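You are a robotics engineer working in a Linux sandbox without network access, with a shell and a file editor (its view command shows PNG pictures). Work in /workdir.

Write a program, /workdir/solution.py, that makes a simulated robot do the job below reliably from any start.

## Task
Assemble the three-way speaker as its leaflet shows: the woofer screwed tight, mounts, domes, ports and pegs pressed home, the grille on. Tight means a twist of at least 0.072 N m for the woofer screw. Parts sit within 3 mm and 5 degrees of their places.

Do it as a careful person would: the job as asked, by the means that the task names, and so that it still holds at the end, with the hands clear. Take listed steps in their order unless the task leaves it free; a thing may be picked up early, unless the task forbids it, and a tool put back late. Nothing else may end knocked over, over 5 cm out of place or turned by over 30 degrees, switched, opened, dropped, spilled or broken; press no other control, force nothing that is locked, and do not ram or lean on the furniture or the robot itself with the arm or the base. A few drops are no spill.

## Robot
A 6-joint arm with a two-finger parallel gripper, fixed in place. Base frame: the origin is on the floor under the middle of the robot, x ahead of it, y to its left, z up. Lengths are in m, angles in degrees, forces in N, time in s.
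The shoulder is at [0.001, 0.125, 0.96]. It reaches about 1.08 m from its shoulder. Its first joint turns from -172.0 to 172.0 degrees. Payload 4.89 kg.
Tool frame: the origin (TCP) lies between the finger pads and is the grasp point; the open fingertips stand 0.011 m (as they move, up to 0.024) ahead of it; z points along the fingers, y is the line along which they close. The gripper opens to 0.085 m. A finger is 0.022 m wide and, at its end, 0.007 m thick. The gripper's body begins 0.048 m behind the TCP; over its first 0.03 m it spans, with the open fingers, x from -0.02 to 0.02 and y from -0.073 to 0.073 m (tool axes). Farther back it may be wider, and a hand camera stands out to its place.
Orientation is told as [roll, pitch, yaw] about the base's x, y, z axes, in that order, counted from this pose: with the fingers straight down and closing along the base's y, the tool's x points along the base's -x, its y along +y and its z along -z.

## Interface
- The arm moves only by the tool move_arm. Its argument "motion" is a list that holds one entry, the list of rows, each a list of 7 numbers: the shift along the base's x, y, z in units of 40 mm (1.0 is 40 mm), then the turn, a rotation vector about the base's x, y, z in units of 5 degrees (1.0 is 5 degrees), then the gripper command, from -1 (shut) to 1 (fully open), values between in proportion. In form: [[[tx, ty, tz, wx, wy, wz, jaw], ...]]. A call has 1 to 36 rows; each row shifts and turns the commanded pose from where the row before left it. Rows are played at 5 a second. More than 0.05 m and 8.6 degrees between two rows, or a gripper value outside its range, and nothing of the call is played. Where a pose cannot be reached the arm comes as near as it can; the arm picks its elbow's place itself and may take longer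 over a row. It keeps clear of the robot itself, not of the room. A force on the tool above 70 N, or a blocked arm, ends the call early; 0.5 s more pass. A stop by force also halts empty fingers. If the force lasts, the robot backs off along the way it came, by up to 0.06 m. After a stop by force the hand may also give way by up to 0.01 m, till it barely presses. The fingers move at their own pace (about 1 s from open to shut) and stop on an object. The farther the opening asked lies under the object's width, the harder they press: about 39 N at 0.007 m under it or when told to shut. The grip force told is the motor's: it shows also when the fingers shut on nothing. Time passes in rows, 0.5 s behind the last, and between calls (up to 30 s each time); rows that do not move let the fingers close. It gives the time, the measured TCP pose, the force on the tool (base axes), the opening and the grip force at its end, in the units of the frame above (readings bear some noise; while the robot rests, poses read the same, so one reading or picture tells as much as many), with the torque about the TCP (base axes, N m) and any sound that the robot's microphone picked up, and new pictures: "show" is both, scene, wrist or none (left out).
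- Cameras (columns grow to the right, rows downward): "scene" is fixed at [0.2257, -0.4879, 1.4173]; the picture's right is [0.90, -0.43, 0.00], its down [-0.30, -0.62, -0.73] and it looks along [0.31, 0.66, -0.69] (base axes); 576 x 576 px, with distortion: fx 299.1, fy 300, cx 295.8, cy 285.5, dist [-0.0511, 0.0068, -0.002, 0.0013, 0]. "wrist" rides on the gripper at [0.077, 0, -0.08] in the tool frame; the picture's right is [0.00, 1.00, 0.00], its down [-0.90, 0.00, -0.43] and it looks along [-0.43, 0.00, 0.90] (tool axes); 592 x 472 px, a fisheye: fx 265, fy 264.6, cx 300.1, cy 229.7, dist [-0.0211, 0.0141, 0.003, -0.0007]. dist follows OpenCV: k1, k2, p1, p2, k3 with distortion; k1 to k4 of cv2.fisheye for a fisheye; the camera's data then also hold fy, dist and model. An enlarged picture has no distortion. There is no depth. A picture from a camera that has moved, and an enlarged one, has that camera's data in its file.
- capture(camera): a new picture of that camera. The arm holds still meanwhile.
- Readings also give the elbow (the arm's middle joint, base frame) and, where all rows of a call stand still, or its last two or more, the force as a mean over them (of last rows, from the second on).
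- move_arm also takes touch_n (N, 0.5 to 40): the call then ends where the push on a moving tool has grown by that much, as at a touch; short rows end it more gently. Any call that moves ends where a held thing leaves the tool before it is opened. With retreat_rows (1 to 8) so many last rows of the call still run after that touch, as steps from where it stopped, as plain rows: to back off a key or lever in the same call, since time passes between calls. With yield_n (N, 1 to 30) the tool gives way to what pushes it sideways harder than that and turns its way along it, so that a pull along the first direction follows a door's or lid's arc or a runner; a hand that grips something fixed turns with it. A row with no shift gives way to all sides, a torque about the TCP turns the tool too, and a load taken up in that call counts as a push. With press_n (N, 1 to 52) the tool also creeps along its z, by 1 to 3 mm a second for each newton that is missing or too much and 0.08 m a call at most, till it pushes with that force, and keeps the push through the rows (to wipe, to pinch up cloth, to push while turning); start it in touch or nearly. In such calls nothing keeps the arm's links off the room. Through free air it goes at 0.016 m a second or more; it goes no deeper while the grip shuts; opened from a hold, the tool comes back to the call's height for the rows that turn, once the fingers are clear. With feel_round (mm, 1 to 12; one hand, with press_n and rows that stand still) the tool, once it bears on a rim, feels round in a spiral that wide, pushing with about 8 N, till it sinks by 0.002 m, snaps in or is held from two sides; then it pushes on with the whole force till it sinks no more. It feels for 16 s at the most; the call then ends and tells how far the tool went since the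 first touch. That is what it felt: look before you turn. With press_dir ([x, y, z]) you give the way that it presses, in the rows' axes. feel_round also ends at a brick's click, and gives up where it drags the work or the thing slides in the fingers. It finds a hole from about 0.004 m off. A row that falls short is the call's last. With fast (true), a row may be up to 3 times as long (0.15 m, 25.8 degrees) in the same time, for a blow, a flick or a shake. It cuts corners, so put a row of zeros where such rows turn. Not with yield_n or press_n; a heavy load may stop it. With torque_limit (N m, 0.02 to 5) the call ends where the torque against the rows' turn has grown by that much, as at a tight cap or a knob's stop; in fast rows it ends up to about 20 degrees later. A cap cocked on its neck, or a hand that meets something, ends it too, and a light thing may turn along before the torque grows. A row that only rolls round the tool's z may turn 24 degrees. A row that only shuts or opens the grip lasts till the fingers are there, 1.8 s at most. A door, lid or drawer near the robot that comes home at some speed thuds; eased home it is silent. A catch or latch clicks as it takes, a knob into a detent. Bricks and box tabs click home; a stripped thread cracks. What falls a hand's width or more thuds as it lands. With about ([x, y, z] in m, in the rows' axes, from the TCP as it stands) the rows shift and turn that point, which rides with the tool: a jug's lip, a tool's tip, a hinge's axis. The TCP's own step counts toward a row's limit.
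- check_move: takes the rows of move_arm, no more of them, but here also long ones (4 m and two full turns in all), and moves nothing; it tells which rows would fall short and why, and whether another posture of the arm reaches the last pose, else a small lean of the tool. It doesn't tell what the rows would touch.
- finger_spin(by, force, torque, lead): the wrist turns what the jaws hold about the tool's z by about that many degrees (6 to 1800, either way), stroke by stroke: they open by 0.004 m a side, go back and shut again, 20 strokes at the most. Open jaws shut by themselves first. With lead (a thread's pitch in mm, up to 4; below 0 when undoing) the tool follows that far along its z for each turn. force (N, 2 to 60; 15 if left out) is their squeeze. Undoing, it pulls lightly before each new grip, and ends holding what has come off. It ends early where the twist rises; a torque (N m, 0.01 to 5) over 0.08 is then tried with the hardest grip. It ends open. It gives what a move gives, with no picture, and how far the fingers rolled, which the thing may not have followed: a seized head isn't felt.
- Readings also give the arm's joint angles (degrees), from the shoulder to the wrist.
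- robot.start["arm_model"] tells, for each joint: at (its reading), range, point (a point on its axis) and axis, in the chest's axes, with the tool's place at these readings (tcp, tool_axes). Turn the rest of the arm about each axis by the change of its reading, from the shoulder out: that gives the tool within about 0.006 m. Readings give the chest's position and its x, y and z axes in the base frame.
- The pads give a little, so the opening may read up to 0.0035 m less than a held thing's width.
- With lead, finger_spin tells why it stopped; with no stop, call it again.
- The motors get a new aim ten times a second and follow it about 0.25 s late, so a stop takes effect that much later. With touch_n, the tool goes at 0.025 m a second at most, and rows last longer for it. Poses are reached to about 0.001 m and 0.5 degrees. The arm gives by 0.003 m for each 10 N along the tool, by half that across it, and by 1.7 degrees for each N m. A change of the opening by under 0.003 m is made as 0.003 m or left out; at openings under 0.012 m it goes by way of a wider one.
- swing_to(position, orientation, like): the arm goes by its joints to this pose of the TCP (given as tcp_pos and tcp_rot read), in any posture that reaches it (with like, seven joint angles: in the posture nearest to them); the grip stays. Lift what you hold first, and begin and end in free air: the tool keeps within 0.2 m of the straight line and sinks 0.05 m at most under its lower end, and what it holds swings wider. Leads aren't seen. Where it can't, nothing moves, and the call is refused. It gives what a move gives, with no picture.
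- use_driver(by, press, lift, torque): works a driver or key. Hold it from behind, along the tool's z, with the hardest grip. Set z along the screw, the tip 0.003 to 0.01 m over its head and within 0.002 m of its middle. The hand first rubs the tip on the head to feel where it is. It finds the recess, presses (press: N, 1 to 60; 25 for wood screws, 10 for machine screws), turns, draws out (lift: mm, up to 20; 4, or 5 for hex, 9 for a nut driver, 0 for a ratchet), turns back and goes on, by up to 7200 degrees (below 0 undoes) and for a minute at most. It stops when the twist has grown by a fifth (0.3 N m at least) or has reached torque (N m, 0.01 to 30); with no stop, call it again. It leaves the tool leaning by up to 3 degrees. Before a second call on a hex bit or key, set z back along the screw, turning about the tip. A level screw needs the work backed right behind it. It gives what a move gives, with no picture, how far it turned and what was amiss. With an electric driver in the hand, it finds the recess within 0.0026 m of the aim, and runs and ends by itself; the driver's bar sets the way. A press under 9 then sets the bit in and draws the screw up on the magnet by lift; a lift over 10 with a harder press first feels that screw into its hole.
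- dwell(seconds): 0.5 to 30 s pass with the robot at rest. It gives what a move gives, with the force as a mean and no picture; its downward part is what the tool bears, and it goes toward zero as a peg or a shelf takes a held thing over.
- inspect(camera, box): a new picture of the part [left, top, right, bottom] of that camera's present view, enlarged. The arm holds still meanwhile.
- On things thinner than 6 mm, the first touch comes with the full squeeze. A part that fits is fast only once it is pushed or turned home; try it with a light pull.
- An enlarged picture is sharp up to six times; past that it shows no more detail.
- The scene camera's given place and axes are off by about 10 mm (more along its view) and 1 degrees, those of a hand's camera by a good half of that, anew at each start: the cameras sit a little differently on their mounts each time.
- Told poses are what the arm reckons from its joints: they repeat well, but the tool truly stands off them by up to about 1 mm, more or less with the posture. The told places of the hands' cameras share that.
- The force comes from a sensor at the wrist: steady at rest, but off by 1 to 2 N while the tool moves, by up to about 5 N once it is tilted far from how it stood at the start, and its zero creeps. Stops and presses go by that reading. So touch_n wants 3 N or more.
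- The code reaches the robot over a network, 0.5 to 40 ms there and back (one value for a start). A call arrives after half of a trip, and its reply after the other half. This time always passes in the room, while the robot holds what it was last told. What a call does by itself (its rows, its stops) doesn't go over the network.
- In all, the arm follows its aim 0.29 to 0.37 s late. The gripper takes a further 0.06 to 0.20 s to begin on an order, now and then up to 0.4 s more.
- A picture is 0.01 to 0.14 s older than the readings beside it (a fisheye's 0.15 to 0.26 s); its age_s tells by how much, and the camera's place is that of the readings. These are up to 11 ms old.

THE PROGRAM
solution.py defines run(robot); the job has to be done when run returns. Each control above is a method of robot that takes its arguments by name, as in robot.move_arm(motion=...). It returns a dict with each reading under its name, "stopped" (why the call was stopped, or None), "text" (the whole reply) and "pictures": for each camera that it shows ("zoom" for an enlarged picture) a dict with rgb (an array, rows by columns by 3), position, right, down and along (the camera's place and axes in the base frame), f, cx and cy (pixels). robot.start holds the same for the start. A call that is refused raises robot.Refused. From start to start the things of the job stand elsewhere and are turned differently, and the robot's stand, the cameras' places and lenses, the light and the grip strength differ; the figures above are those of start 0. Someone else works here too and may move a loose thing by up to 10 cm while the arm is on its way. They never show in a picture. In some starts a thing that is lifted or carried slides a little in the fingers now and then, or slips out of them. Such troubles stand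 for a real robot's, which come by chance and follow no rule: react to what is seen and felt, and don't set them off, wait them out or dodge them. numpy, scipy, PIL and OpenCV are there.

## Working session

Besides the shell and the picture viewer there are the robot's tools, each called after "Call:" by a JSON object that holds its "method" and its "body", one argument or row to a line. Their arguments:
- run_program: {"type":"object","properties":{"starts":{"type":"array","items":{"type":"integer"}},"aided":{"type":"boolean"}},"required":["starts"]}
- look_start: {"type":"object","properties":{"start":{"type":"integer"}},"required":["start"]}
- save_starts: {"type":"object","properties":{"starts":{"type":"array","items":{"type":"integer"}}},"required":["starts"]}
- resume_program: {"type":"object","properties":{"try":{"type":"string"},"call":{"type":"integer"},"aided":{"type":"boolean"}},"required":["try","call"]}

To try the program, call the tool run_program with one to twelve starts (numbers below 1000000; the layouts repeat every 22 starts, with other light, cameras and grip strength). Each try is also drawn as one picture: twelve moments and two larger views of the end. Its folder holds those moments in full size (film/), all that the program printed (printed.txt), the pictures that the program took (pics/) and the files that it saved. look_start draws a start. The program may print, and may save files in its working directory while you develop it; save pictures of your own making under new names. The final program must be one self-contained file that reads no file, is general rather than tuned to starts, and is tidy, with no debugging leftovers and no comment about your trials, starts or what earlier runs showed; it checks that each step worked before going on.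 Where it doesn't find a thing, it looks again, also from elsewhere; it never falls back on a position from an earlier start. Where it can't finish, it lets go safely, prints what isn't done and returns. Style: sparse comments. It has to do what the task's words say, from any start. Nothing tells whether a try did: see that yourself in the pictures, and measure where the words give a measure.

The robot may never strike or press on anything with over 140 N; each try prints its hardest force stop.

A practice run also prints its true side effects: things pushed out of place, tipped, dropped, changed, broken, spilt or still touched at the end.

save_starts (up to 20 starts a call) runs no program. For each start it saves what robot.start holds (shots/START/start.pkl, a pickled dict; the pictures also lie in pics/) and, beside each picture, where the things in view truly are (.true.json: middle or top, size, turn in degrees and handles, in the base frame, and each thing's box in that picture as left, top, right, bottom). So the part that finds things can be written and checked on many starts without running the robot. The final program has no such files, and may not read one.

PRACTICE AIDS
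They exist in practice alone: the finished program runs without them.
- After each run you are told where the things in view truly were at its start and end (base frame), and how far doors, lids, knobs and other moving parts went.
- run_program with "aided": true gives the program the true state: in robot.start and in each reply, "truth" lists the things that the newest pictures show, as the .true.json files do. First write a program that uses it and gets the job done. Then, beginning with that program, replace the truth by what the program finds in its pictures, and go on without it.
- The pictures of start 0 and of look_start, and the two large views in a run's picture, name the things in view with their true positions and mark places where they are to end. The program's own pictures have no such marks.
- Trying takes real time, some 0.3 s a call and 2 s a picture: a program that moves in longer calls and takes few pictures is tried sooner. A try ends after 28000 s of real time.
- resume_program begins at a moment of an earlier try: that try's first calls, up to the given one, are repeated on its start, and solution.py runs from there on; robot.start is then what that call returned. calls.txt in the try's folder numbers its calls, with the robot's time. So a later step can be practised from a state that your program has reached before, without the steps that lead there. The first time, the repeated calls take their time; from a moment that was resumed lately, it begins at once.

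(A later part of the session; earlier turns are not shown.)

```bash
cd /workdir && grep -n "DROPPED\|TROUBLE\|=====" runs/044_start33/log.txt | tail -32; grep -n "DROPPED\|TROUBLE\|=====" runs/044_start39/log.txt | tail -22;  grep -n "DROPPED\|TROUBLE\|=====" runs/044_start101/log.txt | tail -22
```

```text
117: 229.2   418 ===== screw 1 set in
122: 246.7   433 DROPPED screw 0.2324 9 45 [0.63 0.21 0.88] [ 0.19 -0.19  0.16] thud
123: 248.9   435 TROUBLE rehearsed drop of screw
149: 344.3   559 ===== screw 2 set in
164: 398.0   616 ===== screw 3 set in
180: 450.2   672 ===== screw 4 set in
201: 521.9   763 ===== screw 1 tight
225: 628.5   874 ===== screw 2 tight
249: 714.6   952 ===== screw 3 tight
272: 816.4  1035 ===== screw 4 tight
295: 916.6  1116 ===== midrange mount home
299: 932.4  1126 DROPPED midrange mount 0.2513 3 15 [0.6  0.46 0.9 ] [0.02 0.   0.18] thud
300: 935.0  1127 TROUBLE rehearsed drop of midrange mount
318: 997.5  1199 ===== tweeter mount home
336:1032.7  1230 ===== midrange dome home
354:1074.0  1272 ===== tweeter dome home
367:1106.3  1299 ===== port 1 home
371:1126.4  1316 DROPPED port 0.8442 18 26 [0.66 0.47 0.88] [0.07 0.04 0.16] thud
372:1128.9  1318 TROUBLE rehearsed drop of port
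400:1248.7  1468 ===== port 2 home
403:1258.4  1482 TROUBLE the port could not be taken where it was
406:1271.3  1498 TROUBLE the port could not be taken where it was
409:1283.6  1513 TROUBLE the port could not be taken where it was
412:1296.2  1529 TROUBLE the port could not be taken where it was
415:1308.6  1544 TROUBLE the port could not be taken where it was
418:1321.4  1560 TROUBLE the port could not be taken where it was
421:1334.1  1574 TROUBLE the port could not be taken where it was
424:1347.2  1590 TROUBLE the port could not be taken where it was
427:1360.3  1606 TROUBLE the port could not be taken where it was
430:1373.6  1626 TROUBLE the port could not be taken where it was
433:1387.0  1642 TROUBLE the port could not be taken where it was
436:1400.3  1656 TROUBLE the port could not be taken where it was
288: 851.1  1042 DROPPED midrange mount 0.6229 7 17 [0.75 0.34 0.87] [0.02 0.   0.15] thud
289: 854.1  1043 TROUBLE rehearsed drop of midrange mount
320:1013.3  1232 ===== tweeter mount home
334:1046.2  1260 ===== midrange dome home
338:1063.3  1270 DROPPED midrange dome 0.2537 3 18 [0.85 0.26 0.9 ] [-0.11 -0.02  0.18] thud
339:1066.3  1272 TROUBLE rehearsed drop of midrange dome
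352:1113.6  1324 TROUBLE stopped in row 4: the held thing left the tool
378:1190.2  1403 ===== tweeter dome home
392:1224.0  1431 ===== port 1 home
411:1286.0  1501 ===== port 2 home
427:1352.2  1561 ===== peg 1 home
447:1419.4  1631 ===== peg 2 home
466:1465.1  1674 ===== peg 3 home
486:1514.9  1725 ===== peg 4 home
494:1563.0  1764 DROPPED peg 0.7601 17 28 [0.72 0.44 0.9 ] [ 0.11 -0.06  0.19] None
495:1565.4  1766 TROUBLE rehearsed drop of peg
500:1602.7  1814 TROUBLE the peg cannot be got at
505:1639.7  1859 TROUBLE the peg cannot be got at
510:1677.3  1907 TROUBLE the peg cannot be got at
533:1868.0  2128 TROUBLE the peg cannot be got at
558:2147.0  2414 TROUBLE no loose peg was found
577:2332.1  2621 TROUBLE no loose peg was found
208: 535.1   821 ===== screw 2 tight
231: 637.0   913 ===== screw 3 tight
254: 738.5  1003 ===== screw 4 tight
280: 847.5  1093 ===== midrange mount home
298: 887.6  1126 ===== tweeter mount home
317: 929.2  1162 ===== midrange dome home
331: 961.4  1188 ===== tweeter dome home
336: 974.2  1197 TROUBLE stopped in row 4: the held thing left the tool
347:1026.3  1258 DROPPED tweeter dome 0.7854 14 23 [0.74 0.32 0.86] [ 0.1  -0.    0.14] None
348:1028.8  1259 TROUBLE rehearsed drop of tweeter dome
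371:1124.0  1365 ===== port 1 home
378:1165.9  1406 DROPPED port 0.1721 4 28 [0.57 0.29 0.92] [-0.01 -0.14  0.2 ] thud
379:1168.4  1407 TROUBLE rehearsed drop of port
391:1217.2  1457 DROPPED port 0.2914 7 29 [0.59 0.34 0.91] [-0.03 -0.09  0.19] thud
392:1220.3  1458 TROUBLE rehearsed drop of port
408:1292.5  1529 TROUBLE stopped in row 4: the held thing left the tool
423:1359.7  1600 TROUBLE stopped in row 4: the held thing left the tool
436:1402.6  1647 TROUBLE stopped in row 4: the held thing left the tool
466:1553.9  1808 ===== port 2 home
586:1985.9  2326 TROUBLE no loose port was found
702:2337.8  2758 TROUBLE no loose port was found
818:2650.6  3118 TROUBLE no loose port was found
```

```bash
cd /workdir && cat src/f_bench.py; cat src/d_kit.py
```

```text
# ---------------------------------------------------------------- what is on the bench

def grid(xs, ys, zs):
    return np.stack(np.meshgrid(xs, ys, zs, indexing="ij"), -1)


@cache
def templates(kind, rest):
    """The cell size, the height of the outline, and (yaw, kernel) of a kind seen from above."""
    shape, T = kind.shape, kind.rests[rest]
    lying = abs(T[2, 2]) < 0.7
    cell, margin = np.clip(shape.radius / 12, 0.001, 0.004), max(0.003, 0.1 * min(shape.width, 0.1))
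    span = np.arange(-int((shape.radius + margin) / cell), int((shape.radius + margin) / cell) + 1) * cell
    skin, middle = apply(T, shape.skin), apply(T, shape.middle)
    spread = norm(skin[:, :2] - middle[:2])
    height = middle[2] if lying else skin[spread > 0.85 * spread.max(), 2].max()
    period, steps = (2 * math.pi, 20) if lying else (2 * math.pi / max(shape.symmetry, 1), 1)
    if shape.symmetry:
        steps = int(period * shape.radius / 0.018) + 1
    levels = np.linspace(0, 2 * middle[2], 13) if isinstance(shape, Lathe) else [height - 0.001]
    points, kernels = grid(span, span, levels), []
    for yaw in np.arange(steps) * period / steps:
        distance = shape.distance(apply(inverse(spun(yaw) @ shifted(T, -level(middle))), points)).min(-1)
        inside, around = distance <= 0.0002, (distance > cell / 2) & (distance < margin + cell / 2)
        kernels.append((yaw, (inside / inside.sum() - around / around.sum()).astype(np.float32)))
    return cell, height, kernels


def landing(eye, points, height):
    """Where the lines of sight through these points meet a level plane."""
    return eye + (points - eye) * ((eye[2] - height) / np.maximum(eye[2] - points[..., 2:], 1e-6))


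def sightings(kind, rest, view, support, overhang=None):
    """(pose, score) of the places where a picture looks like this kind resting on the support."""
    cell, height, kernels = templates(kind, rest)
    below = view.eye[2] - support(view.eye[None])[0]
    middle = view.eye + view.camera[:3, 2] * below / max(-view.camera[2, 2], 0.4)
    extent = min(400 * view.pixel_size(middle), 0.8)
    span = np.linspace(-extent, extent, 40)
    coarse = grid(middle[0] + span, middle[1] + span, middle[2:]).reshape(-1, 3)
    coarse = coarse[view.sees(coarse)]
    if not len(coarse):
        return []
    low, high = coarse.min(0) - kind.shape.radius, coarse.max(0) + kind.shape.radius
    spots = grid(np.arange(low[0], high[0], cell), np.arange(low[1], high[1], cell), [0.0])[:, :, 0]
    spots[..., 2] = support(spots)
    image = view.shows(kind.colour, spots + UP * height)
    if image.sum() < 0.3 * (kernels[0][1] > 0).sum():
        return []
    floor = image * overhang(view, spots + UP * height) if overhang else 0 * image
    scores = np.array([cv2.filter2D(image - floor, -1, kernel, borderType=cv2.BORDER_CONSTANT)
                       + (0.55 * cv2.filter2D(floor, -1, np.maximum(kernel, 0)) if floor.any() else 0)
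                       for _, kernel in kernels])
    best, which = scores.max(0), scores.argmax(0)
    size = len(kernels[0][1]) // 3 | 1
    peaks = np.argwhere((best >= ndimage.maximum_filter(best, size))
                        & (best > np.maximum(ndimage.minimum_filter(best, size) + 0.01, 0.15)))
    T = shifted(kind.rests[rest], -level(apply(kind.rests[rest], kind.shape.middle)))
    return [(spun(kernels[which[i, j]][0], spots[i, j]) @ T, best[i, j]) for i, j in peaks]


def cabinet_poses(view):
    """(pose, quality) of what may be the cabinet, at whatever height the bench is, best first."""
    seen = [entry for height in np.arange(0.6, 0.9, 0.03)
            for entry in sightings(CABINET, 0, view, lambda spots: np.full(spots.shape[:-1], height))]
    fits = [fit(CABINET.shape, T @ spun(half_turn), [view], on_plane(0.01, 0.05, 0.02))
            for T, _ in sorted(seen, key=second, reverse=True)[:8] for half_turn in (0, math.pi)]
    return sorted(fits, key=second, reverse=True)


def share_of(material, points, views):
    return float(np.median([view.shows(material, points).sum() / max(view.sees(points).sum(), 1) for view in views]))


def match_colour(thing, views, twists):
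    """The pose near the thing's own at which the most of it has its colour in all the pictures."""
    arms, random = thing.skin[::len(thing.skin) // 80 + 1] - thing.centre, np.random.default_rng(0)
    states = np.zeros((1, len(twists)))
    for scatter in (1, 0.5, 0.25, 0.12):
        states = np.repeat(states, 600 // len(states), 0)
        states = states + scatter * random.normal(size=states.shape)
        moves = states @ twists
        points = apply(pose(turn(moves[:, 3:]), thing.centre + moves[:, :3]), arms)
        score = sum(np.where(view.sees(points), view.shows(thing.kind.colour, points), 0.7).mean(1) for view in views)
        states = states[np.argsort(0.004 * dot(states, states) - score)[:15]]
    return twisted(thing.T, states[0] @ twists, thing.centre)


class Bench:
    """The bench top, the things on it that are recognised, and the space that the others may fill."""
    CELL, SPAN, TALLEST = 0.006, 0.78, 0.33
    ORIGIN = vec(-SPAN, -0.06, 0)

    def __init__(self, cabinet, base, views):
        self.cabinet, self.things, self.base, self.top = cabinet, [cabinet], base, cabinet.T[2, 3]
        span = np.arange(-0.9, 0.9, 0.01)
        spots = grid(cabinet.T[0, 3] + span, cabinet.T[1, 3] + span, [self.top])[:, :, 0]
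        votes = sum(view.shows("mat", spots) for view in views)
        labels, _ = ndimage.label(ndimage.binary_opening(votes > 1.5, np.ones((3, 3))))
        mat = spots[labels == np.bincount(labels[labels > 0]).argmax()]
        corners = cv2.boxPoints(cv2.minAreaRect(mat[:, :2].astype(np.float32)))
        along = max(corners[1] - corners[0], corners[2] - corners[1], key=norm)
        back = unit(vec(-along[1], along[0], 0))
        back *= np.sign(back @ (cabinet.centre - base))
        front, rear = np.percentile((mat - cabinet.T[:3, 3]) @ back, [0.1, 99.9])
        self.frame = pose(axes(UP, np.cross(back, UP)), cabinet.T[:3, 3] + back * front)
        self.depth = rear - front
        size = vec(self.SPAN, self.depth + 0.03, self.TALLEST + 0.06) - self.ORIGIN
        self.filled, self.field = np.zeros(np.ceil(size / self.CELL).astype(int), bool), None

    def centres(self, cells):
        """The places of cells of the clutter's grid, given by their flat indices."""
        return apply(self.frame, self.ORIGIN + self.CELL * np.column_stack(np.unravel_index(cells, self.filled.shape)))

    def move_cabinet(self, T):
        change = T @ inverse(self.cabinet.T)
        for thing in self.things:
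            if thing.seat is not None or thing is self.cabinet:
                thing.T = change @ thing.T

    def holds(self, points, margin=0.0):
        local = apply(inverse(self.frame), points)
        return (local[..., 1] > margin) & (local[..., 1] < self.depth - margin) & (np.abs(local[..., 0]) < self.SPAN)

    def overhang(self, view, points):
        """Which of the points are seen against the floor."""
        return apply(inverse(self.frame), landing(view.eye, points, self.top))[..., 1] < 0.003

    def spots(self, pitch, margin=0.0):
        """A grid over the bench top."""
        local = grid(np.arange(-self.SPAN, self.SPAN, pitch), np.arange(margin, self.depth - margin, pitch), [0.0])
        return apply(self.frame, local.reshape(-1, 3))

    def tiles(self):
        """The middles of patches that together cover the bench round the cabinet, in an order to visit them."""
        spots = self.spots(0.01)
        spots = spots[(norm(spots - self.cabinet.centre) < 0.6) & (norm(level(spots - self.base)) < 1.08)]
        tiles, _ = kmeans2(spots, len(spots) // 500 + 1, 30, minit="++", seed=1)
        bearings = wrap(azimuth(tiles - self.base) - azimuth(self.cabinet.centre - self.base))
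        return list(tiles[np.argsort(np.where(norm(level(tiles - self.base)) > 0.8, bearings, 9 - bearings))])

    def seated(self, kind):
        return [thing for thing in self.things if thing.kind is kind and thing.seat is not None]

    def loose(self, kind):
        return [thing for thing in self.things if thing.kind is kind and thing.seat is None]

    def board_under(self, points, skip=None):
        """The height of the bench, or of the board, under these points."""
        heights = np.full(points.shape[:-1], self.top)
        for thing in self.things:
            if isinstance(thing.kind.shape, Board) and thing is not skip:
                x, y, _ = np.moveaxis(np.abs(apply(inverse(thing.T), points)), -1, 0)
                over = (x < thing.kind.shape.half[0]) & (y < thing.kind.shape.half[1])
                heights[over] = np.maximum(heights[over], thing.T[2, 3] + thing.kind.shape.height)
        return heights

    def look_through(self, view, points, *images):
        """Which points are seen against the bench, which against the bare mat, and the images' values there."""
        mat = cv2.erode((view.colour("mat") > 127).astype(np.uint8), np.ones((2, 2), np.uint8))
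        layers = np.dstack([view.clear, mat, *images]).astype(np.float32)
        clear, mat, *values = lookup(layers, np.round(view.project(points))).T
        behind, seen = landing(view.eye, points, self.top), (clear > 0) & (points[:, 2] < view.eye[2])
        told = seen & (apply(inverse(self.frame), behind)[:, 1] > 0.015)
        return told, seen & (mat > 0) & self.holds(behind, -0.02), *values

    def carve(self, views):
        """Keeps as clutter the space through which no picture shows the mat or a recognised thing."""
        filled = np.zeros_like(self.filled)
        filled[..., :round(self.TALLEST / self.CELL)] = True
        balance = np.zeros(filled.shape, np.int8)
        for view in views:
            known = np.zeros(view.clear.shape, np.float32)
            for thing in sorted(self.things, key=lambda thing: thing.centre[2]):
                if view.sees(thing.skin).any():
                    view.cover(known, thing.skin, float(thing.skin[:, 2].max()))
            known = cv2.dilate(known, np.ones((5, 5), np.uint8))
            for cells in np.array_split(np.flatnonzero(filled), filled.sum() // 100000 + 1):
                points = self.centres(cells)
                told, empty, height = self.look_through(view, points, known)
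                balance.flat[cells] += np.where(height > 0, -1 * (points[:, 2] > height), 1).astype(np.int8) * told
                filled.flat[cells] = ~empty
        filled &= balance >= 2
        footprint = ndimage.binary_opening(filled[..., 1:3].all(-1), np.ones((2, 2)))
        labels, _ = ndimage.label(filled & ndimage.binary_dilation(footprint)[..., None])
        self.filled = (labels > 0) & np.isin(labels, labels[footprint, 1])
        self.measure_clutter()

    def trim(self, view):
        """Drops the clutter through which a picture shows the mat."""
        self.filled[self.filled.copy()] = ~self.look_through(view, self.centres(np.flatnonzero(self.filled)))[1]
        self.measure_clutter()

    def unclutter(self, things):
        """Drops the small heaps of clutter that have turned out to be these things."""
        labels, _ = ndimage.label(self.filled)
        spots = self.centres(np.flatnonzero(self.filled))
        away = np.min([norm(level(spots - thing.centre)) - thing.kind.shape.radius for thing in things], 0)
        self.filled &= np.isin(labels, labels[self.filled][away > 0.03])
        self.measure_clutter()

    def measure_clutter(self):
        """Works out the distance to the clutter, and to the wall behind the bench, for every cell."""
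        self.filled[:, int((self.depth - self.ORIGIN[1]) / self.CELL) + 1:] = True
        self.field = ((ndimage.distance_transform_edt(~self.filled) - 0.5) * self.CELL).astype(np.float32)

    def clearance(self, points, radii, skip=(), cap=0.02):
        """For each row of balls, the least gap to the clutter and the things; the bench top is left out."""
        index = (apply(inverse(self.frame), points).reshape(-1, 3) - self.ORIGIN) / self.CELL
        gaps = ndimage.map_coordinates(self.field, index.T, order=1, mode="nearest")
        radii = np.broadcast_to(radii, points.shape[:-1]).ravel()
        gaps = np.minimum(gaps + np.maximum(-index[:, 1], 0) * self.CELL - radii, cap)
        flat = points.reshape(-1, 3)
        low = np.flatnonzero(flat[:, 2] - radii < self.top + 0.14)
        spots, reach = flat[low].astype(np.float32), (radii[low] + cap).astype(np.float32)
        for thing in self.things:
            if thing not in skip:
                offsets = spots - thing.centre.astype(np.float32)
                near = low[np.einsum("ij,ij->i", offsets, offsets) < (reach + thing.kind.shape.radius) ** 2]
                gaps[near] = np.minimum(gaps[near], thing.distance(flat[near]) - radii[near])
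        return gaps.reshape(points.shape[:-1]).min(-1)

    def best_views(self, thing, views, count=3):
        others = [other for other in self.things if other is not thing]
        probes = thing.skin[::max(len(thing.kind.shape.skin) // 24, 1)]
        ranked = []
        for view in views:
            shown = view.sees(probes)
            for other in others if shown.any() else ():
                shown &= other.unhidden(probes + UP * 0.002, view.eye)
            if shown.mean() > 0.4:
                ranked.append((view.pixel_size(thing.centre) / shown.mean() ** 2, len(ranked), view))
        return [view for cost, _, view in sorted(ranked)[:count] if cost < 3 * min(ranked)[0]]

    def neighbours(self, thing, margin=0.0):
        return [other for other in self.things if other is not thing
                and norm(other.centre - thing.centre) < other.kind.shape.radius + thing.kind.shape.radius + margin]

    def perched(self, thing):
        return thing.lying and self.board_under(thing.skin, thing).max() > self.top + 0.005

    def refit(self, thing, views, slide, spin, afresh=False):
        """Fits a resting thing to the pictures; gives its pose and the share of its outline that was found."""
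        shape, starts, perched = thing.kind.shape, [thing.T], self.perched(thing)
        twists = on_plane(slide, spin if thing.lying or shape.symmetry else 1e-6, 1e-6)
        wider = on_plane(0.15 * shape.radius, 0.15, 1e-6)
        ray, across = unit(views[0].eye - thing.centre), unit(np.cross(UP, thing.T[:3, 2]))
        if perched:
            twists = np.vstack([twists, freedoms([ray * 0.0015], [across * 0.08])])
            wider = np.vstack([wider, freedoms([ray * 0.008], [across * 0.25])])
        elif afresh and shape.width > 0.02:
            twists = np.vstack([twists, freedoms([ray * 0.001])])
        if afresh and thing.lying:
            starts.append(match_colour(thing, views, wider))
            if perched:
                flat = align(thing.T[:3, 2], level(thing.T[:3, 2]) + UP * thing.kind.rests[0][2, 2])
                low = landing(views[0].eye, thing.centre, self.top + apply(thing.kind.rests[0], shape.middle)[2])
                starts.append(shifted(swivelled(thing.T, flat, thing.centre), low - thing.centre))
            for T in starts[:]:
                on_bench = apply(T, shape.skin)[:, 2].max() < self.top + shape.width + 0.002
                end_for_end = turn(math.pi * (UP if on_bench else unit(UP - T[:3, 2] * T[2, 2])))
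                starts.append(swivelled(T, end_for_end, apply(T, shape.middle)))
        T, quality = max((fit(shape, T, views, twists, self.neighbours(thing, 0.06)) for T in starts), key=second)
        sunk = max(self.top - apply(T, shape.skin)[:, 2].min(), 0) if perched else (thing.T - T)[2, 3]
        return shifted(T, ray * sunk / max(ray[2], 0.5)), quality

    def evidence(self, thing, views):
        """The share of a thing that stands out from what bears it, is not hidden, and has its colour."""
        points, shares = thing.skin[::len(thing.kind.shape.skin) // 100 + 1], []
        for view in views:
            shown = points[:, 2] > self.board_under(points, thing).min() + 0.0015
            for other in self.neighbours(thing):
                shown &= other.unhidden(points, view.eye)
            shares.append(np.mean(shown * view.shows(thing.kind.colour, points)))
        return np.median(shares)

    def settle(self, thing):
        """Brings a thing that is nearly in one of its rests right into it; tells whether it was."""
        axis, support = thing.T[:3, 2], self.board_under(thing.centre[None], thing)[0]
        for rest in thing.kind.rests:
            way = unit(level(axis)) * norm(rest[:2, 2]) + UP * rest[2, 2]
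            rise = support + apply(rest, thing.kind.shape.middle)[2] - thing.centre[2]
            if angle_between(axis, way) < 0.1 and abs(rise) < 0.002:
                thing.T = shifted(swivelled(thing.T, align(axis, way), thing.centre), UP * rise)
                return True
        return False

    def fit_anyhow(self, thing, views):
        """Finds how a thing lies, whichever way that is, in pictures from several sides; tells whether it is there."""
        kind, shape, others = thing.kind, thing.kind.shape, self.neighbours(thing, 0.06)
        swing, flips = (1.2, (0, math.pi)) if isinstance(shape, Lathe) else (0.15, (0,))
        twists = freedoms(np.eye(3) * min(0.3 * shape.radius, 0.012), np.eye(3) * min(0.3, 0.015 / shape.radius))
        spot = level(thing.centre) + UP * self.board_under(thing.centre[None], thing)[0]

        def refined(T, doubt, flip):
            T = swivelled(T, turn(flip * T[:3, 0]), apply(T, shape.middle))
            thing.T, quality = fit(shape, T, views, doubt * twists, others)
            quality *= 1 + self.settle(thing) * (0.3 if kind is SCREW and thing.lying else 0.1)
            height, air = thing.skin[:, 2].min() - self.top, self.clearance(thing.skin, 0.0, [thing])
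            borne = ramp(height, -0.004, -0.0015) * ramp(min(height, air), 0.009, 0.004)
            near = ramp(norm(level(thing.centre - spot)) - shape.radius, 0.025, 0.012)
            quality *= 0.4 + 0.6 * borne * near * (not self.overlaps(thing))
            return thing.T, quality * ramp(self.evidence(thing, views), 0.04, 0.16)

        turns = turn(swing * np.random.default_rng(0).normal(size=(14, 3)))
        starts = [thing.T] + [match_colour(Thing(kind, T), views, freedoms(np.eye(3) * 0.01, np.eye(3) * swing / 4))
                              for T in swivelled(thing.T, turns, thing.centre)]
        starts += [match_colour(Thing(kind, T), views, on_plane(0.01, 0.6, 1e-6)) for rest in kind.rests
                   for T in spun(SPINS[:12:6], spot) @ shifted(rest, -level(apply(rest, shape.middle)))]
        starts += [spun(azimuth(thing.T[:3, 0]), thing.centre - shape.middle - UP * depth)
                   for depth in np.linspace(0, kind.travel, 4)]
        fits = [refined(T, 0.6, flip) for T, flip in product(starts, flips)]
        for doubt in (1, 0.5, 0.2):
            fits += [refined(T, doubt, flip) for (T, _), flip in product(sorted(fits, key=second)[-5:], flips)]
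        thing.T, quality = max(fits, key=second)
        DEBUG.fit("anyhow", thing, thing.T, quality, views, "axis", thing.T[:3, 2], "at", apply(inverse(self.cabinet.T), thing.centre) * 1000, "evidence", self.evidence(thing, views), "mat", self.footing(thing, views))
        on_mat = kind is SCREW and thing.centre[2] < self.top + 0.015 and self.footing(thing, views) > 0.55
        return quality > (0.33 if on_mat else 0.5)

    def stands_in(self, thing, seat):
        """Whether a turned part stands well in this seat's hole."""
        T, kind = inverse(self.cabinet.T) @ thing.T, thing.kind
        astray = norm(apply(inverse(T), seat + UP * kind.travel)[:2])
        depth = seat[2] + kind.travel - T[2, 3]
        return isinstance(kind.shape, Lathe) and T[2, 2] > 0.98 and astray < 0.0025 and depth > kind.entry + 0.001

    def footing(self, thing, views):
        """How much of what surrounds a thing is the mat or a board."""
        around = thing.centre + 1.15 * thing.kind.shape.radius * heading(np.arange(0, 6.28, 0.2))
        on_board = np.mean(self.board_under(around, thing) > self.top + 0.005)
        return max(share_of("mat", around, views), on_board * self.perched(thing))

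    def overlaps(self, thing):
        return any((other.distance(thing.skin) < (0.0003 if other.kind is thing.kind else -0.002)).mean() > 0.12
                   or norm(other.centre - thing.centre) < 0.006 for other in self.neighbours(thing))

    def in_line(self, thing, view):
        """Whether a picture shows a known thing of the same kind just there."""
        ray = unit(thing.centre - view.eye)
        return any(norm(np.cross(other.centre - view.eye, ray)) < 0.4 * thing.kind.shape.radius
                   for other in self.things if other.kind is thing.kind)

    def explained(self, thing, view):
        """Whether the line of sight to a thing meets a known turned part that could be taken for it."""
        line = thing.centre + unit(view.eye - thing.centre) * np.arange(-0.06, 0.06, 0.002)[:, None]
        return any(other.distance(line).min() < 0.003 for other in self.neighbours(thing, 0.06)
                   if isinstance(other.kind.shape, Lathe) and (other.kind is PEG) == (thing.kind is PEG)
                   and (other.seat is None or other.kind is thing.kind))

    def missing(self, kind):
        return kind.count - sum(thing.kind is kind for thing in self.things)

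    def glimpses(self, kind, rests, views, least):
        """(pose, score, view) where the pictures look like a kind in one of these rests, likeliest first."""
        return sorted(((T, score, view) for view in views if (view.fisheye is None) == (kind.shape.width < 0.03)
                       for rest in rests for T, score in sightings(kind, rest, view, self.board_under, self.overhang)
                       if score > least), key=second, reverse=True)

    def matches(self, kind, views):
        """(thing, score) for the places where the pictures show a kind resting as it is laid out."""
        small, radius = kind.shape.width < 0.03, kind.shape.radius
        least_quality, least_footing = (0.18, 0.55) if kind is SCREW else (0.42, 0.1)
        least_likeness = 0.65 if isinstance(kind.shape, Lathe) and not small else 0.3
        tried, budget = [], 2 * self.missing(kind) + 5
        for T, score, view in self.glimpses(kind, [0], views, 0.3):
            thing = Thing(kind, T)
            if (any(norm(thing.centre - centre) < 0.7 * radius for centre in tried)
                    or not self.holds(thing.centre, -0.01) or self.footing(thing, [view]) < least_footing
                    or self.overlaps(thing)):
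                continue
            shown = [view] + [other for other in self.best_views(thing, views) if other is not view][:2]
            slide, spin = 0.0008 + 0.03 * radius, min(0.1, 0.005 / radius)
            thing.T, quality = self.refit(thing, shown, slide, spin)
            if thing.lying and quality > 0.12 and share_of(kind.colour, thing.skin, shown) > 0.2:
                thing.T, quality = self.refit(thing, shown, slide, spin, afresh=True)
            footing, remote = self.footing(thing, shown), max(norm(thing.centre - self.cabinet.centre) - 0.5, 0)
            likeness = share_of(kind.colour, thing.skin, shown)
            DEBUG.detail(kind.name, thing.centre, round(score, 2), round(quality, 2), round(footing, 2), round(likeness, 2))
            if (quality > least_quality and footing > least_footing and likeness > least_likeness
                    and not self.in_line(thing, view)):
                yield thing, score + quality - (1 - footing) * (kind is SCREW) - 2 * remote
            tried.append(thing.centre)
            budget -= 1
            if not budget:
                return

    def suspects(self, kind, views):
        """(thing, score) where the pictures show a kind's colour and no known thing accounts for it."""
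        for T, score, view in self.glimpses(kind, range(len(kind.rests)), views, 0.15):
            thing = Thing(kind, T)
            rise = self.board_under(thing.centre[None])[0] - self.top
            if ((rise > 0 or self.footing(thing, [view]) > 0.3) and self.holds(thing.centre, -0.01)
                    and not self.in_line(thing, view) and not self.explained(thing, view)):
                yield thing, score * (1.8 if kind is SCREW and rise > 0.05 else 1)

    def detect(self, kinds, views):
        """Adds the best matches of these kinds to the things, as far as any are missing."""
        found = [entry for kind in kinds if self.missing(kind) for entry in self.matches(kind, views)]
        for thing, _ in sorted(found, key=second, reverse=True):
            if self.missing(thing.kind) and not self.overlaps(thing):
                self.things.append(thing)


# ---------------------------------------------------------------- the kit

@dataclass(eq=False)
class Kind:
    name: str
    shape: Shape
    colour: str
    count: int = 1
    seats: list = ()            # where it ends up, in mm in the cabinet's frame
    travel: float = 0.0         # from the mouth of its hole to its seat
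    entry: float = 0.0          # how deep in its hole it stands by itself
    release: tuple = ()         # how far above its seat it may be let go, best first
    grips: tuple = ()           # (height along its axis, width there)
    straddle: tuple = ()        # (height, opening) at which the fingertips bear on it
    spare_grips: tuple = ()     # these serve only to move it

    @cached_property
    def rests(self):
        """The poses in which it can rest on a level surface; the first is how it is laid out."""
        if not isinstance(self.shape, Lathe):
            return [pose()]
        lying, inverted = self.shape.lying(), pose(FINGERS_DOWN, UP * self.shape.height)
        return [lying, pose(), inverted] if self.shape.height > self.shape.width else [pose(), lying, inverted]


def cup(body, flange, bore, height):
    return Lathe((0, 0), (body - 1, 0), (body, 1), (body, height - 6), (flange, height - 6), (flange, height),
                 (bore, height), (bore, 3), (0, 3))


def dome(body, flange, recess, height):
    return Lathe((0, 0), (body - 1, 0), (body, 1), (body, height - 8), (flange, height - 8), (flange, height - 1),
                 (flange - 1, height), (recess, height), (recess - 1.5, height - 1.5), (0, height - 1.5))


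def block(length, pitch, radius):
    return Board((length, 37, 20), [(pitch * (k - 1.5), 0, radius) for k in range(4)])


PEG_HOLES = [(126 * sx, 66 * sy) for sx, sy in CORNERS]
SCREW_HOLES = [(-62 + 37 * sx, 37 * sy) for sx, sy in CORNERS]
PORT_HOLES = [(68, 49), (68, -49)]
CABINET_HOLES = ([(x, y, 4.1) for x, y in PEG_HOLES] + [(x, y, 2.5) for x, y in SCREW_HOLES]
                 + [(x, y, 13.1) for x, y in PORT_HOLES] + [(-62, 0, 38.2), (24, 0, 26.1), (100, 0, 18.1)])

CABINET = Kind("cabinet", Board((280, 160, 76), CABINET_HOLES, symmetry=1), "wood")
BLOCKS = [Kind("peg block", block(172, 42, 4.4), "wood"), Kind("screw block", block(141, 34, 2.8), "wood")]
WOOFER = Kind("woofer", Woofer(), "grey", 1, [(-62, 0, 32.5)], 0.0435, 0.041, (0.0,), [(0.056, 0.02)])
SCREW = Kind("screw", Lathe((0, 0), (1.8, 0), (2.4, 0.6), (2.4, 16), (4.5, 16), (4.5, 18.9), (3.3, 20.1), (0, 20.1)),
             "steel", 4, [(x, y, 64) for x, y in SCREW_HOLES], 0.016, 0.004, (0.0085, 0.0105), [(0.0172, 0.009)], (),
             [(0.004, 0.0048)])
MOUNTS = [Kind("midrange mount", cup(26, 30, 23, 40), "black", 1, [(24, 0, 42)], 0.034, 0.012, (0.003, 0.012),
               [(0.038, 0.06)], (0.040, 0.042), [(0.008, 0.052)]),
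          Kind("tweeter mount", cup(18, 22, 15, 30), "black", 1, [(100, 0, 52)], 0.024, 0.01, (0.003, 0.012),
               [(0.028, 0.044)], (0.030, 0.028), [(0.008, 0.036)])]
DOMES = [Kind("midrange dome", dome(22.5, 28, 17, 34), "grey", 1, [(24, 0, 56)], 0.026, 0.01, (0.003, 0.012),
              [(0.031, 0.056)], (0.034, 0.037), [(0.006, 0.045)]),
         Kind("tweeter dome", dome(14.5, 20, 12, 24), "grey", 1, [(100, 0, 66)], 0.016, 0.006, (0.003, 0.008),
              [(0.021, 0.04)], (0.024, 0.025), [(0.005, 0.029)])]
PORT = Kind("port", Lathe((10, 0), (12, 0), (13, 1), (13, 45), (17.5, 45), (17.5, 53), (10, 53)), "grey", 2,
            [(x, y, 31) for x, y in PORT_HOLES], 0.045, 0.015, (0.003, 0.012, 0.022), [(0.049, 0.035)], (0.053, 0.02),
            [(0.012, 0.026), (0.028, 0.026)])
PEG = Kind("peg", Lathe((0, 0), (3.1, 0), (3.9, 0.8), (3.9, 10), (6.9, 10), (6.9, 40), (2.9, 40), (2.9, 48), (1.2, 51),
                        (0, 51)),
           "brass", 4, [(x, y, 66) for x, y in PEG_HOLES], 0.010, 0.003, (0.003,), [(0.026, 0.0138), (0.034, 0.0138)],
           (0.040, 0.02), [(0.017, 0.0138), (0.004, 0.0078), (0.045, 0.0058)])
GRILLE = Kind("grille", Board((280, 160, 10), [(x, y, 3.3) for x, y in PEG_HOLES],
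                              [(0, 29.3 * k, 112, 10.3) for k in range(-2, 3)]),
              "walnut", 1, [(0, 0, 106)], 0.011, 0.0085, (0.0,), [(0.006, 0.038)], (0.010, 0.022))
PARTS = [WOOFER, SCREW, *MOUNTS, *DOMES, PORT, PEG, GRILLE]


@dataclass(eq=False)
class Thing:
    kind: Kind
    T: np.ndarray
    seat: np.ndarray = None     # its seat in the cabinet's frame, once it is in its hole
    views: list = ()            # the last pictures of it, as long as it has not been touched

    @property
    def centre(self):
        return apply(self.T, self.kind.shape.middle)

    @property
    def skin(self):
        return apply(self.T, self.kind.shape.skin)

    @property
    def lying(self):
        return abs(self.T[2, 2]) < 0.7

    def distance(self, points):
        return self.kind.shape.distance(apply(inverse(self.T), points))

    def unhidden(self, points, eye):
        ray = unit(eye - points)
        keep = norm(np.cross(self.centre - points, ray)) > self.kind.shape.radius
        if not keep.all():
            keep[~keep] = self.kind.shape.unhidden(apply(inverse(self.T), points[~keep]), apply(inverse(self.T), eye))
        return keep
```

```bash
cd /workdir && sed -n 367,406p runs/044_start33/log.txt | cut -c1-230; echo; sed -n 486,534p runs/044_start39/log.txt | cut -c1-200 | grep -v cand
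```

```text
1106.3  1299 ===== port 1 home
1106.3  1303 plan port direct True cost 0.64/2.09 grasp 0.16 w 35/46 lean 39>45 r 0.61>0.77 z 762.7
1113.7  1308    #92 examine port q 0.77 d [-0.9  -0.09  0.  ] rot [ 0.   -0.    0.25]
1119.5  1311 grip port width 0.0347 miss [ 0.47 -0.25  0.08] left 0 air 4.076
1126.4  1316 DROPPED port 0.8442 18 26 [0.66 0.47 0.88] [0.07 0.04 0.16] thud
1128.9  1318 TROUBLE rehearsed drop of port
1135.6  1323    cand port [1132.  419.  735.] 0.61 0.24 0.16 0.81
1135.6  1323    cand port [1132.  444.  735.] 0.6 0.32 0.13 0.8
1135.6  1324    cand port [787. 501. 735.] 0.59 0.34 0.79 0.8
1135.6  1324    cand port [539. 554. 795.] 0.54 0.24 1 0.57
1135.6  1325    cand port [555. 481. 811.] 0.53 0.31 1 0.59
1135.6  1325    cand port [666. 425. 816.] 0.5 0.78 0 0.99
1135.6  1325    cand port [641. 690. 735.] 0.5 0.23 0.38 1
1148.2  1355    #93 anyhow port q 0.3 d [0. 0. 0.] rot [0. 0. 0.] axis [0.03 0.2  0.98] at [106.52  -7.08  96.3 ] evidence 0.34972462 mat 0.1249
1169.9  1383    #94 anyhow port q 0.19 d [0. 0. 0.] rot [0. 0. 0.] axis [-0.22  0.46 -0.86] at [ 13.67  -1.75 110.55] evidence 0.6094294 mat 0
1194.2  1421    #95 anyhow port q 0.7 d [0. 0. 0.] rot [0. 0. 0.] axis [-0. -0. -1.] at [148.57 128.34  26.14] evidence 0.79828155 mat 0.8438
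1194.2  1423 plan port direct True cost 0.90/2.60 grasp 0.46 w 35/46 lean 32>52 r 0.50>0.77 z 762.7
1213.9  1434    #96 examine port q 0.86 d [-0.11  0.5   0.  ] rot [ 0.   -0.   -0.13]
1219.7  1437 grip port width 0.0347 miss [-0.24 -0.33 -0.23] left 0 air 5.257
1227.2  1445    #97 regauge port q 0.94 d [-0.77  0.19 -0.66] rot [ 0.28 -0.09 -0.02]
1227.2  1445    #98 register cabinet q 0.78 d [ 0.78  0.08 -0.27] rot [ 0.  0. -0.]
1230.2  1448    move {'touch_n': 6} | stopped in row 10: touch |  F [-1.9, -1.2, -1.0] err [ 0.    0.27 30.95]
1230.2  1448 insert port depth 2.054 of 33 off [ 0.    0.27 30.95] [-1.9, -1.2, -1.0]
1235.0  1454    move {'press_n': 10, 'press_dir': [0, 0, -1], 'feel_round': 3} | stopped in row 5: it sank and bears again, or is held from two sides |  F [-1.4, -0.5, 0.1] err [ -0.8  -0.6 -37.6]
1235.0  1454 feel time: 1235.0 tcp_pos: [0.6585, 0.4855, 0.8187] tcp_rot: [0.1, 53.4, 143.5] ft_force: [-1.4, -0.5, 0.1] mean force: [-2.25, -1.58, 3.54] moment: [-0.08, -0.27, 0.09] grip_width: 0.0347 grasp_force: 43.8 joint angl
1235.0  1454 felt 39.65 off [-0.8  -0.33 -6.65] 0.9424 0
1237.5  1457    #99 register cabinet q 0.83 d [ 0.1  -0.31 -0.37] rot [ 0.    0.   -0.05]
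1237.5  1457    #100 sight port q 0.87 d [-0.35 -0.34 -0.99] rot [ 0.2  -0.01  0.  ] rise 1.01 astray 0.54 tilt [ 0.11 -0.17]
1242.7  1460    #101 register cabinet q 0.81 d [-0.7   0.15 -0.09] rot [0.   0.   0.01]
1246.8  1466    move {'press_n': 36, 'press_dir': [0, 0, -1]} |  | snap F [-7.7, -6.0, 37.6] err [ 0.5   0.38 -0.89]
1246.8  1466 push snap 0.0207 [-7.7, -6.0, 37.6]
1247.5  1467    move {} | stopped in row 2: the held thing left the tool |  F [0.3, -1.0, 0.0] err [  0.1   -0.12 -19.39]
1248.7  1468 checkpoint 6 cpu 232 MB 646
1248.7  1468 ===== port 2 home
1253.9  1475    #102 examine port q 0.55 d [-0.12 -0.07  0.  ] rot [0. 0. 0.]
1258.4  1479    #103 examine port q 0.5 d [ 0.01 -0.01  0.  ] rot [0. 0. 0.]
1258.4  1482 TROUBLE the port could not be taken where it was
1267.1  1491    #104 examine port q 0.59 d [ 0.01 -0.08  0.  ] rot [-0. -0. -0.]
1271.3  1495    #105 examine port q 0.53 d [-0.07  0.33  0.  ] rot [0. 0. 0.]
1271.3  1498 TROUBLE the port could not be taken where it was

1514.9  1725 ===== peg 4 home
1514.9  1730 plan peg direct False cost 0.91/2.80 grasp 0.73 w 51/62 lean 0>0 r 0.83>0.63 z 726.2
1526.2  1736    #132 examine peg q 0.74 d [-0.14  0.42  0.  ] rot [-0.   -0.    0.23]
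1532.8  1740 grip peg width 0.0507 miss [-0.1   0.6   0.27] left 0 air 4.644
1541.5  1747    move {'touch_n': 4} | stopped in row 7: touch |  F [-1.2, 0.4, 0.5] err [0.2  0.09 4.43]
1544.1  1749 plan peg direct True cost 1.74/2.29 grasp 0.50 w 14/25 lean 53>37 r 0.63>0.80 z 787.3
1550.8  1753    #133 examine peg q 0.83 d [ 0.75 -0.45  0.  ] rot [0.   0.   0.36]
1556.6  1757 grip peg width 0.0136 miss [0.07 0.46 0.75] left 0 air 1.434
1563.0  1764 DROPPED peg 0.7601 17 28 [0.72 0.44 0.9 ] [ 0.11 -0.06  0.19] None
1565.4  1766 TROUBLE rehearsed drop of peg
1583.5  1791    #134 anyhow peg q 0.74 d [0. 0. 0.] rot [0. 0. 0.] axis [-0.87  0.49  0.  ] at [ 42.87 -89.72   7.16] evidence 0.76486754 mat 0.5803
1598.5  1803    #135 examine peg q 0.85 d [0.15 0.02 0.13] rot [ 0.24  0.42 -0.04]
1602.7  1809    #136 examine peg q 0.85 d [-0.01  0.02  0.03] rot [ 0.05  0.09 -0.03]
1602.7  1814 TROUBLE the peg cannot be got at
1619.5  1837    #137 anyhow peg q 0.88 d [0. 0. 0.] rot [0. 0. 0.] axis [-0.87  0.49  0.  ] at [ 42.78 -89.92   7.16] evidence 0.7822923 mat 0.5768
1635.5  1849    #138 examine peg q 0.83 d [-0.02 -0.02  0.66] rot [ 0.19  0.34 -0.01]
1639.7  1854    #139 examine peg q 0.75 d [-0.14  0.15 -0.61] rot [ 0.14  0.25 -0.  ]
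1639.7  1859 TROUBLE the peg cannot be got at
1656.2  1882    #140 anyhow peg q 0.72 d [0. 0. 0.] rot [0. 0. 0.] axis [-0.87  0.49  0.  ] at [ 42.84 -89.86   7.16] evidence 0.7486154 mat 0.5648
1673.0  1897    #141 examine peg q 0.75 d [-0.1  -0.11  0.14] rot [0.29 0.51 0.05]
1677.3  1902    #142 examine peg q 0.83 d [ 0.01 -0.02  0.04] rot [ 0.07  0.13 -0.01]
1677.3  1907 TROUBLE the peg cannot be got at
1692.2  1930    #143 anyhow peg q 0.32 d [0. 0. 0.] rot [0. 0. 0.] axis [ 0.01 -0.    1.  ] at [-125.73  -65.98   92.33] evidence 0.3311502 mat 0.6327
1710.4  1951    #144 anyhow peg q 0.05 d [0. 0. 0.] rot [0. 0. 0.] axis [-0.   -0.06 -1.  ] at [-135.57  -73.54   22.44] evidence 0.06157267 mat 0.5938
1724.1  1972    #145 anyhow peg q 0.23 d [0. 0. 0.] rot [0. 0. 0.] axis [ 0.49 -0.47 -0.73] at [-41.94  -0.14 114.51] evidence 0.1976956 mat 0
1809.3  2061    #146 anyhow peg q 0.27 d [0. 0. 0.] rot [0. 0. 0.] axis [0.08 0.15 0.99] at [-60.68   0.44 112.59] evidence 0.20400243 mat 0
1829.3  2083    #147 anyhow peg q 0.26 d [0. 0. 0.] rot [0. 0. 0.] axis [ 0.12 -0.16 -0.98] at [-60.71   0.97 112.51] evidence 0.20667072 mat 0
1849.0  2106    #148 anyhow peg q 0.86 d [0. 0. 0.] rot [0. 0. 0.] axis [-0.87  0.49  0.  ] at [ 42.82 -89.8    7.16] evidence 0.75031334 mat 0.5634
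1863.6  2117    #149 examine peg q 0.83 d [ 0.14 -0.01  0.35] rot [ 0.18  0.32 -0.09]
1868.0  2122    #150 examine peg q 0.75 d [-0.05  0.03 -0.26] rot [ 0.16  0.29 -0.01]
1868.0  2128 TROUBLE the peg cannot be got at
```

```bash
cd /workdir && sed -n 331,337p runs/044_start101/log.txt | cut -c1-200; sed -n 371,470p runs/044_start101/log.txt | cut -c1-200 | grep -v cand
```

```text
 961.4  1188 ===== tweeter dome home
 961.4  1190 plan tweeter dome direct True cost 0.33/0.71 grasp 0.25 w 40/51 lean 0>0 r 0.58>0.76 z 788.8
 966.6  1193    #74 examine tweeter dome q 0.72 d [-0.36 -0.25  0.  ] rot [0. 0. 0.]
 972.8  1196 grip tweeter dome width 0.0396 miss [ 0.13 -0.02 -0.07] left 0 air 18.48
 974.2  1197    move {} | stopped in row 4: the held thing left the tool |  F [-0.4, 0.1, -0.6] err [-0.29  0.16  0.35]
 974.2  1197 TROUBLE stopped in row 4: the held thing left the tool
 980.0  1201    cand tweeter dome [615. 129. 731.] 0.64 0.31 1 0.57
1124.0  1365 ===== port 1 home
1124.0  1375 plan port direct False cost 0.09/2.13 grasp 0.00 w 35/46 lean 2>2 r 0.57>0.54 z 733.2
1136.4  1383    #85 examine port q 0.89 d [-0.45  0.15  0.  ] rot [ 0.   -0.    0.12]
1142.1  1386 grip port width 0.0348 miss [ 0.09 -0.47  0.14] left 0 air 7.997
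1151.2  1395 plan port direct True cost 0.62/2.08 grasp 0.16 w 35/46 lean 39>45 r 0.54>0.79 z 762.5
1155.7  1398    #86 examine port q 0.88 d [-1.84 -0.91  0.  ] rot [ 0.   -0.    0.15]
1162.0  1402 grip port width 0.034 miss [0.16 0.18 0.23] left 0 air 4.539
1165.9  1406 DROPPED port 0.1721 4 28 [0.57 0.29 0.92] [-0.01 -0.14  0.2 ] thud
1168.4  1407 TROUBLE rehearsed drop of port
1184.1  1436    #87 anyhow port q 0.93 d [0. 0. 0.] rot [0. 0. 0.] axis [-0.77  0.63  0.1 ] at [ -23.5  -193.83   15.49] evidence 0.9151355 mat 1
1184.1  1439 plan port direct True cost 1.22/2.69 grasp 0.46 w 35/46 lean 39>45 r 0.54>0.79 z 762.5
1206.3  1449    #88 examine port q 0.7 d [ 0.04 -0.03  0.  ] rot [ 0.   -0.    0.16]
1212.9  1453 grip port width 0.0336 miss [0.16 0.1  0.19] left 0 air 4.076
1217.2  1457 DROPPED port 0.2914 7 29 [0.59 0.34 0.91] [-0.03 -0.09  0.19] thud
1220.3  1458 TROUBLE rehearsed drop of port
1236.3  1485    #89 anyhow port q 0.84 d [0. 0. 0.] rot [0. 0. 0.] axis [ 0.55 -0.83  0.1 ] at [-210.32 -133.35   15.49] evidence 0.9104208 mat 0.6039
1236.3  1491 plan port direct False cost 0.36/2.45 grasp 0.00 w 35/46 lean 2>2 r 0.59>0.55 z 733.2
1261.9  1505    #90 examine port q 0.81 d [-0.36  0.1   0.  ] rot [ 0.   -0.   -0.07]
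1267.6  1508 grip port width 0.0348 miss [0.38 0.07 0.1 ] left 0 air 7.997
1279.1  1519 plan port direct True cost 1.09/2.26 grasp 0.25 w 35/46 lean 54>30 r 0.55>0.79 z 762.5
1284.1  1522    #91 examine port q 0.96 d [1.36 0.6  0.  ] rot [ 0.   -0.   -0.94]
1289.7  1526 grip port width 0.0348 miss [ 0.39 -0.49  0.03] left 0 air 7.604
1292.5  1529    move {} | stopped in row 4: the held thing left the tool |  F [-1.0, -1.9, -2.4] err [-199.86 -113.83   66.96]
1292.5  1529 TROUBLE stopped in row 4: the held thing left the tool
1306.8  1559    #92 anyhow port q 0.79 d [0. 0. 0.] rot [0. 0. 0.] axis [0.95 0.31 0.1 ] at [   2.06 -162.61   15.49] evidence 0.85150915 mat 0.9694
1306.8  1566 plan port direct False cost 0.08/2.69 grasp 0.00 w 35/46 lean 2>2 r 0.54>0.54 z 733.2
1330.8  1578    #93 examine port q 0.76 d [0.17 0.07 0.  ] rot [-0.    0.   -0.03]
1336.8  1581 grip port width 0.034 miss [0.75 0.49 0.29] left 0 air 7.997
1347.5  1592 plan port direct True cost 1.12/2.58 grasp 0.16 w 35/46 lean 39>45 r 0.54>0.79 z 762.5
1352.0  1594    #94 examine port q 0.94 d [0.97 0.81 0.  ] rot [-0.   -0.   -0.28]
1358.3  1599 grip port width 0.0336 miss [ 0.23 -0.01  0.35] left 0 air 4.539
1359.7  1600    move {} | stopped in row 4: the held thing left the tool |  F [0.0, 1.1, -0.2] err [0.07 0.35 0.11]
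1359.7  1600 TROUBLE stopped in row 4: the held thing left the tool
1374.4  1631    #95 anyhow port q 0.92 d [0. 0. 0.] rot [0. 0. 0.] axis [-0.21 -0.97  0.1 ] at [  63.74 -226.32   15.49] evidence 0.89213485 mat 0.875
1374.4  1634 plan port direct True cost 1.63/2.84 grasp 0.25 w 35/46 lean 54>30 r 0.55>0.79 z 762.5
1395.2  1643    #96 examine port q 0.86 d [-0.01  0.08  0.  ] rot [ 0.   -0.   -0.07]
1401.2  1646 grip port width 0.034 miss [ 0.27  0.03 -0.1 ] left 0 air 7.141
1402.6  1647    move {} | stopped in row 4: the held thing left the tool |  F [0.1, 0.7, -1.4] err [-0.06 -0.05 -0.01]
1402.6  1647 TROUBLE stopped in row 4: the held thing left the tool
1404.3  1649    move {} |  | thud F [-0.2, 0.7, -1.4] err [ 0.  -0.1  0. ]
1422.6  1674    #97 anyhow port q 0 d [0. 0. 0.] rot [0. 0. 0.] axis [ 0.71 -0.7   0.01] at [110.32  97.81  20.67] evidence 0.009032828 mat 0.6556
1440.7  1700    #98 anyhow port q 0.18 d [0. 0. 0.] rot [0. 0. 0.] axis [ 0.51 -0.36  0.78] at [-83.12  35.59  91.69] evidence 0.5090989 mat 0
1464.9  1727    #99 anyhow port q 0.34 d [0. 0. 0.] rot [0. 0. 0.] axis [-0.02  0.07  1.  ] at [101.19 -11.34  94.14] evidence 0.2811192 mat 0
1464.9  1736 plan port direct False cost 0.62/3.27 grasp 0.48 w 56/67 lean 0>0 r 0.58>0.52 z 733.2
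1495.1  1752    #100 examine port q 0.68 d [0.08 0.05 0.  ] rot [-0.   -0.    0.05]
1501.8  1757 grip port width 0.054 miss [-0.16  0.3   0.19] left 0 air 11.25
1509.3  1766    move {'touch_n': 4} | stopped in row 9: touch |  F [-0.2, 0.5, 0.6] err [ 0.07 -0.16  1.05]
1511.8  1771 plan port direct True cost 0.81/2.93 grasp 0.46 w 35/46 lean 24>60 r 0.52>0.79 z 762.5
1519.0  1776    #101 examine port q 0.92 d [-18.96 -11.6    0.  ] rot [ 0.    0.   -9.94]
1519.0  1777 plan port direct True cost 0.64/2.77 grasp 0.46 w 35/46 lean 24>60 r 0.50>0.79 z 762.5
1522.1  1780    #102 examine port q 0.91 d [-0.04 -0.17  0.  ] rot [ 0.   -0.   -0.04]
1528.2  1784 grip port width 0.0348 miss [0.2  0.25 0.08] left 0 air 7.083
1535.1  1790    #103 regauge port q 0.86 d [ 0.58 -0.25 -1.06] rot [-0.05 -0.03 -0.  ]
1535.1  1790    #104 register cabinet q 0.98 d [ 0.14 -0.31  0.01] rot [ 0.    0.   -0.03]
1539.2  1794 insert port depth 33.31 of 33 off [ 0.16  0.07 -0.31] [-0.8, -2.1, -3.4]
1541.7  1796    #105 register cabinet q 1 d [-0.02  0.06 -0.09] rot [ 0.    0.   -0.01]
1541.7  1796    #106 sight port q 0.81 d [-0.02  0.05 -1.26] rot [-0.01 -0.06 -0.  ] rise 0.74 astray 0.07 tilt [-0.05 -0.04]
1547.2  1800    #107 register cabinet q 0.86 d [-0.54  0.54  0.11] rot [0.   0.   0.03]
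1551.4  1806    move {'press_n': 36, 'press_dir': [0, 0, -1]} |  | snap F [-6.6, 0.0, 36.2] err [ 0.05  0.41 -0.85]
1551.4  1806 push snap 0.0208 [-6.6, 0.0, 36.2]
1553.9  1808 checkpoint 6 cpu 334 MB 652
1553.9  1808 ===== port 2 home
```

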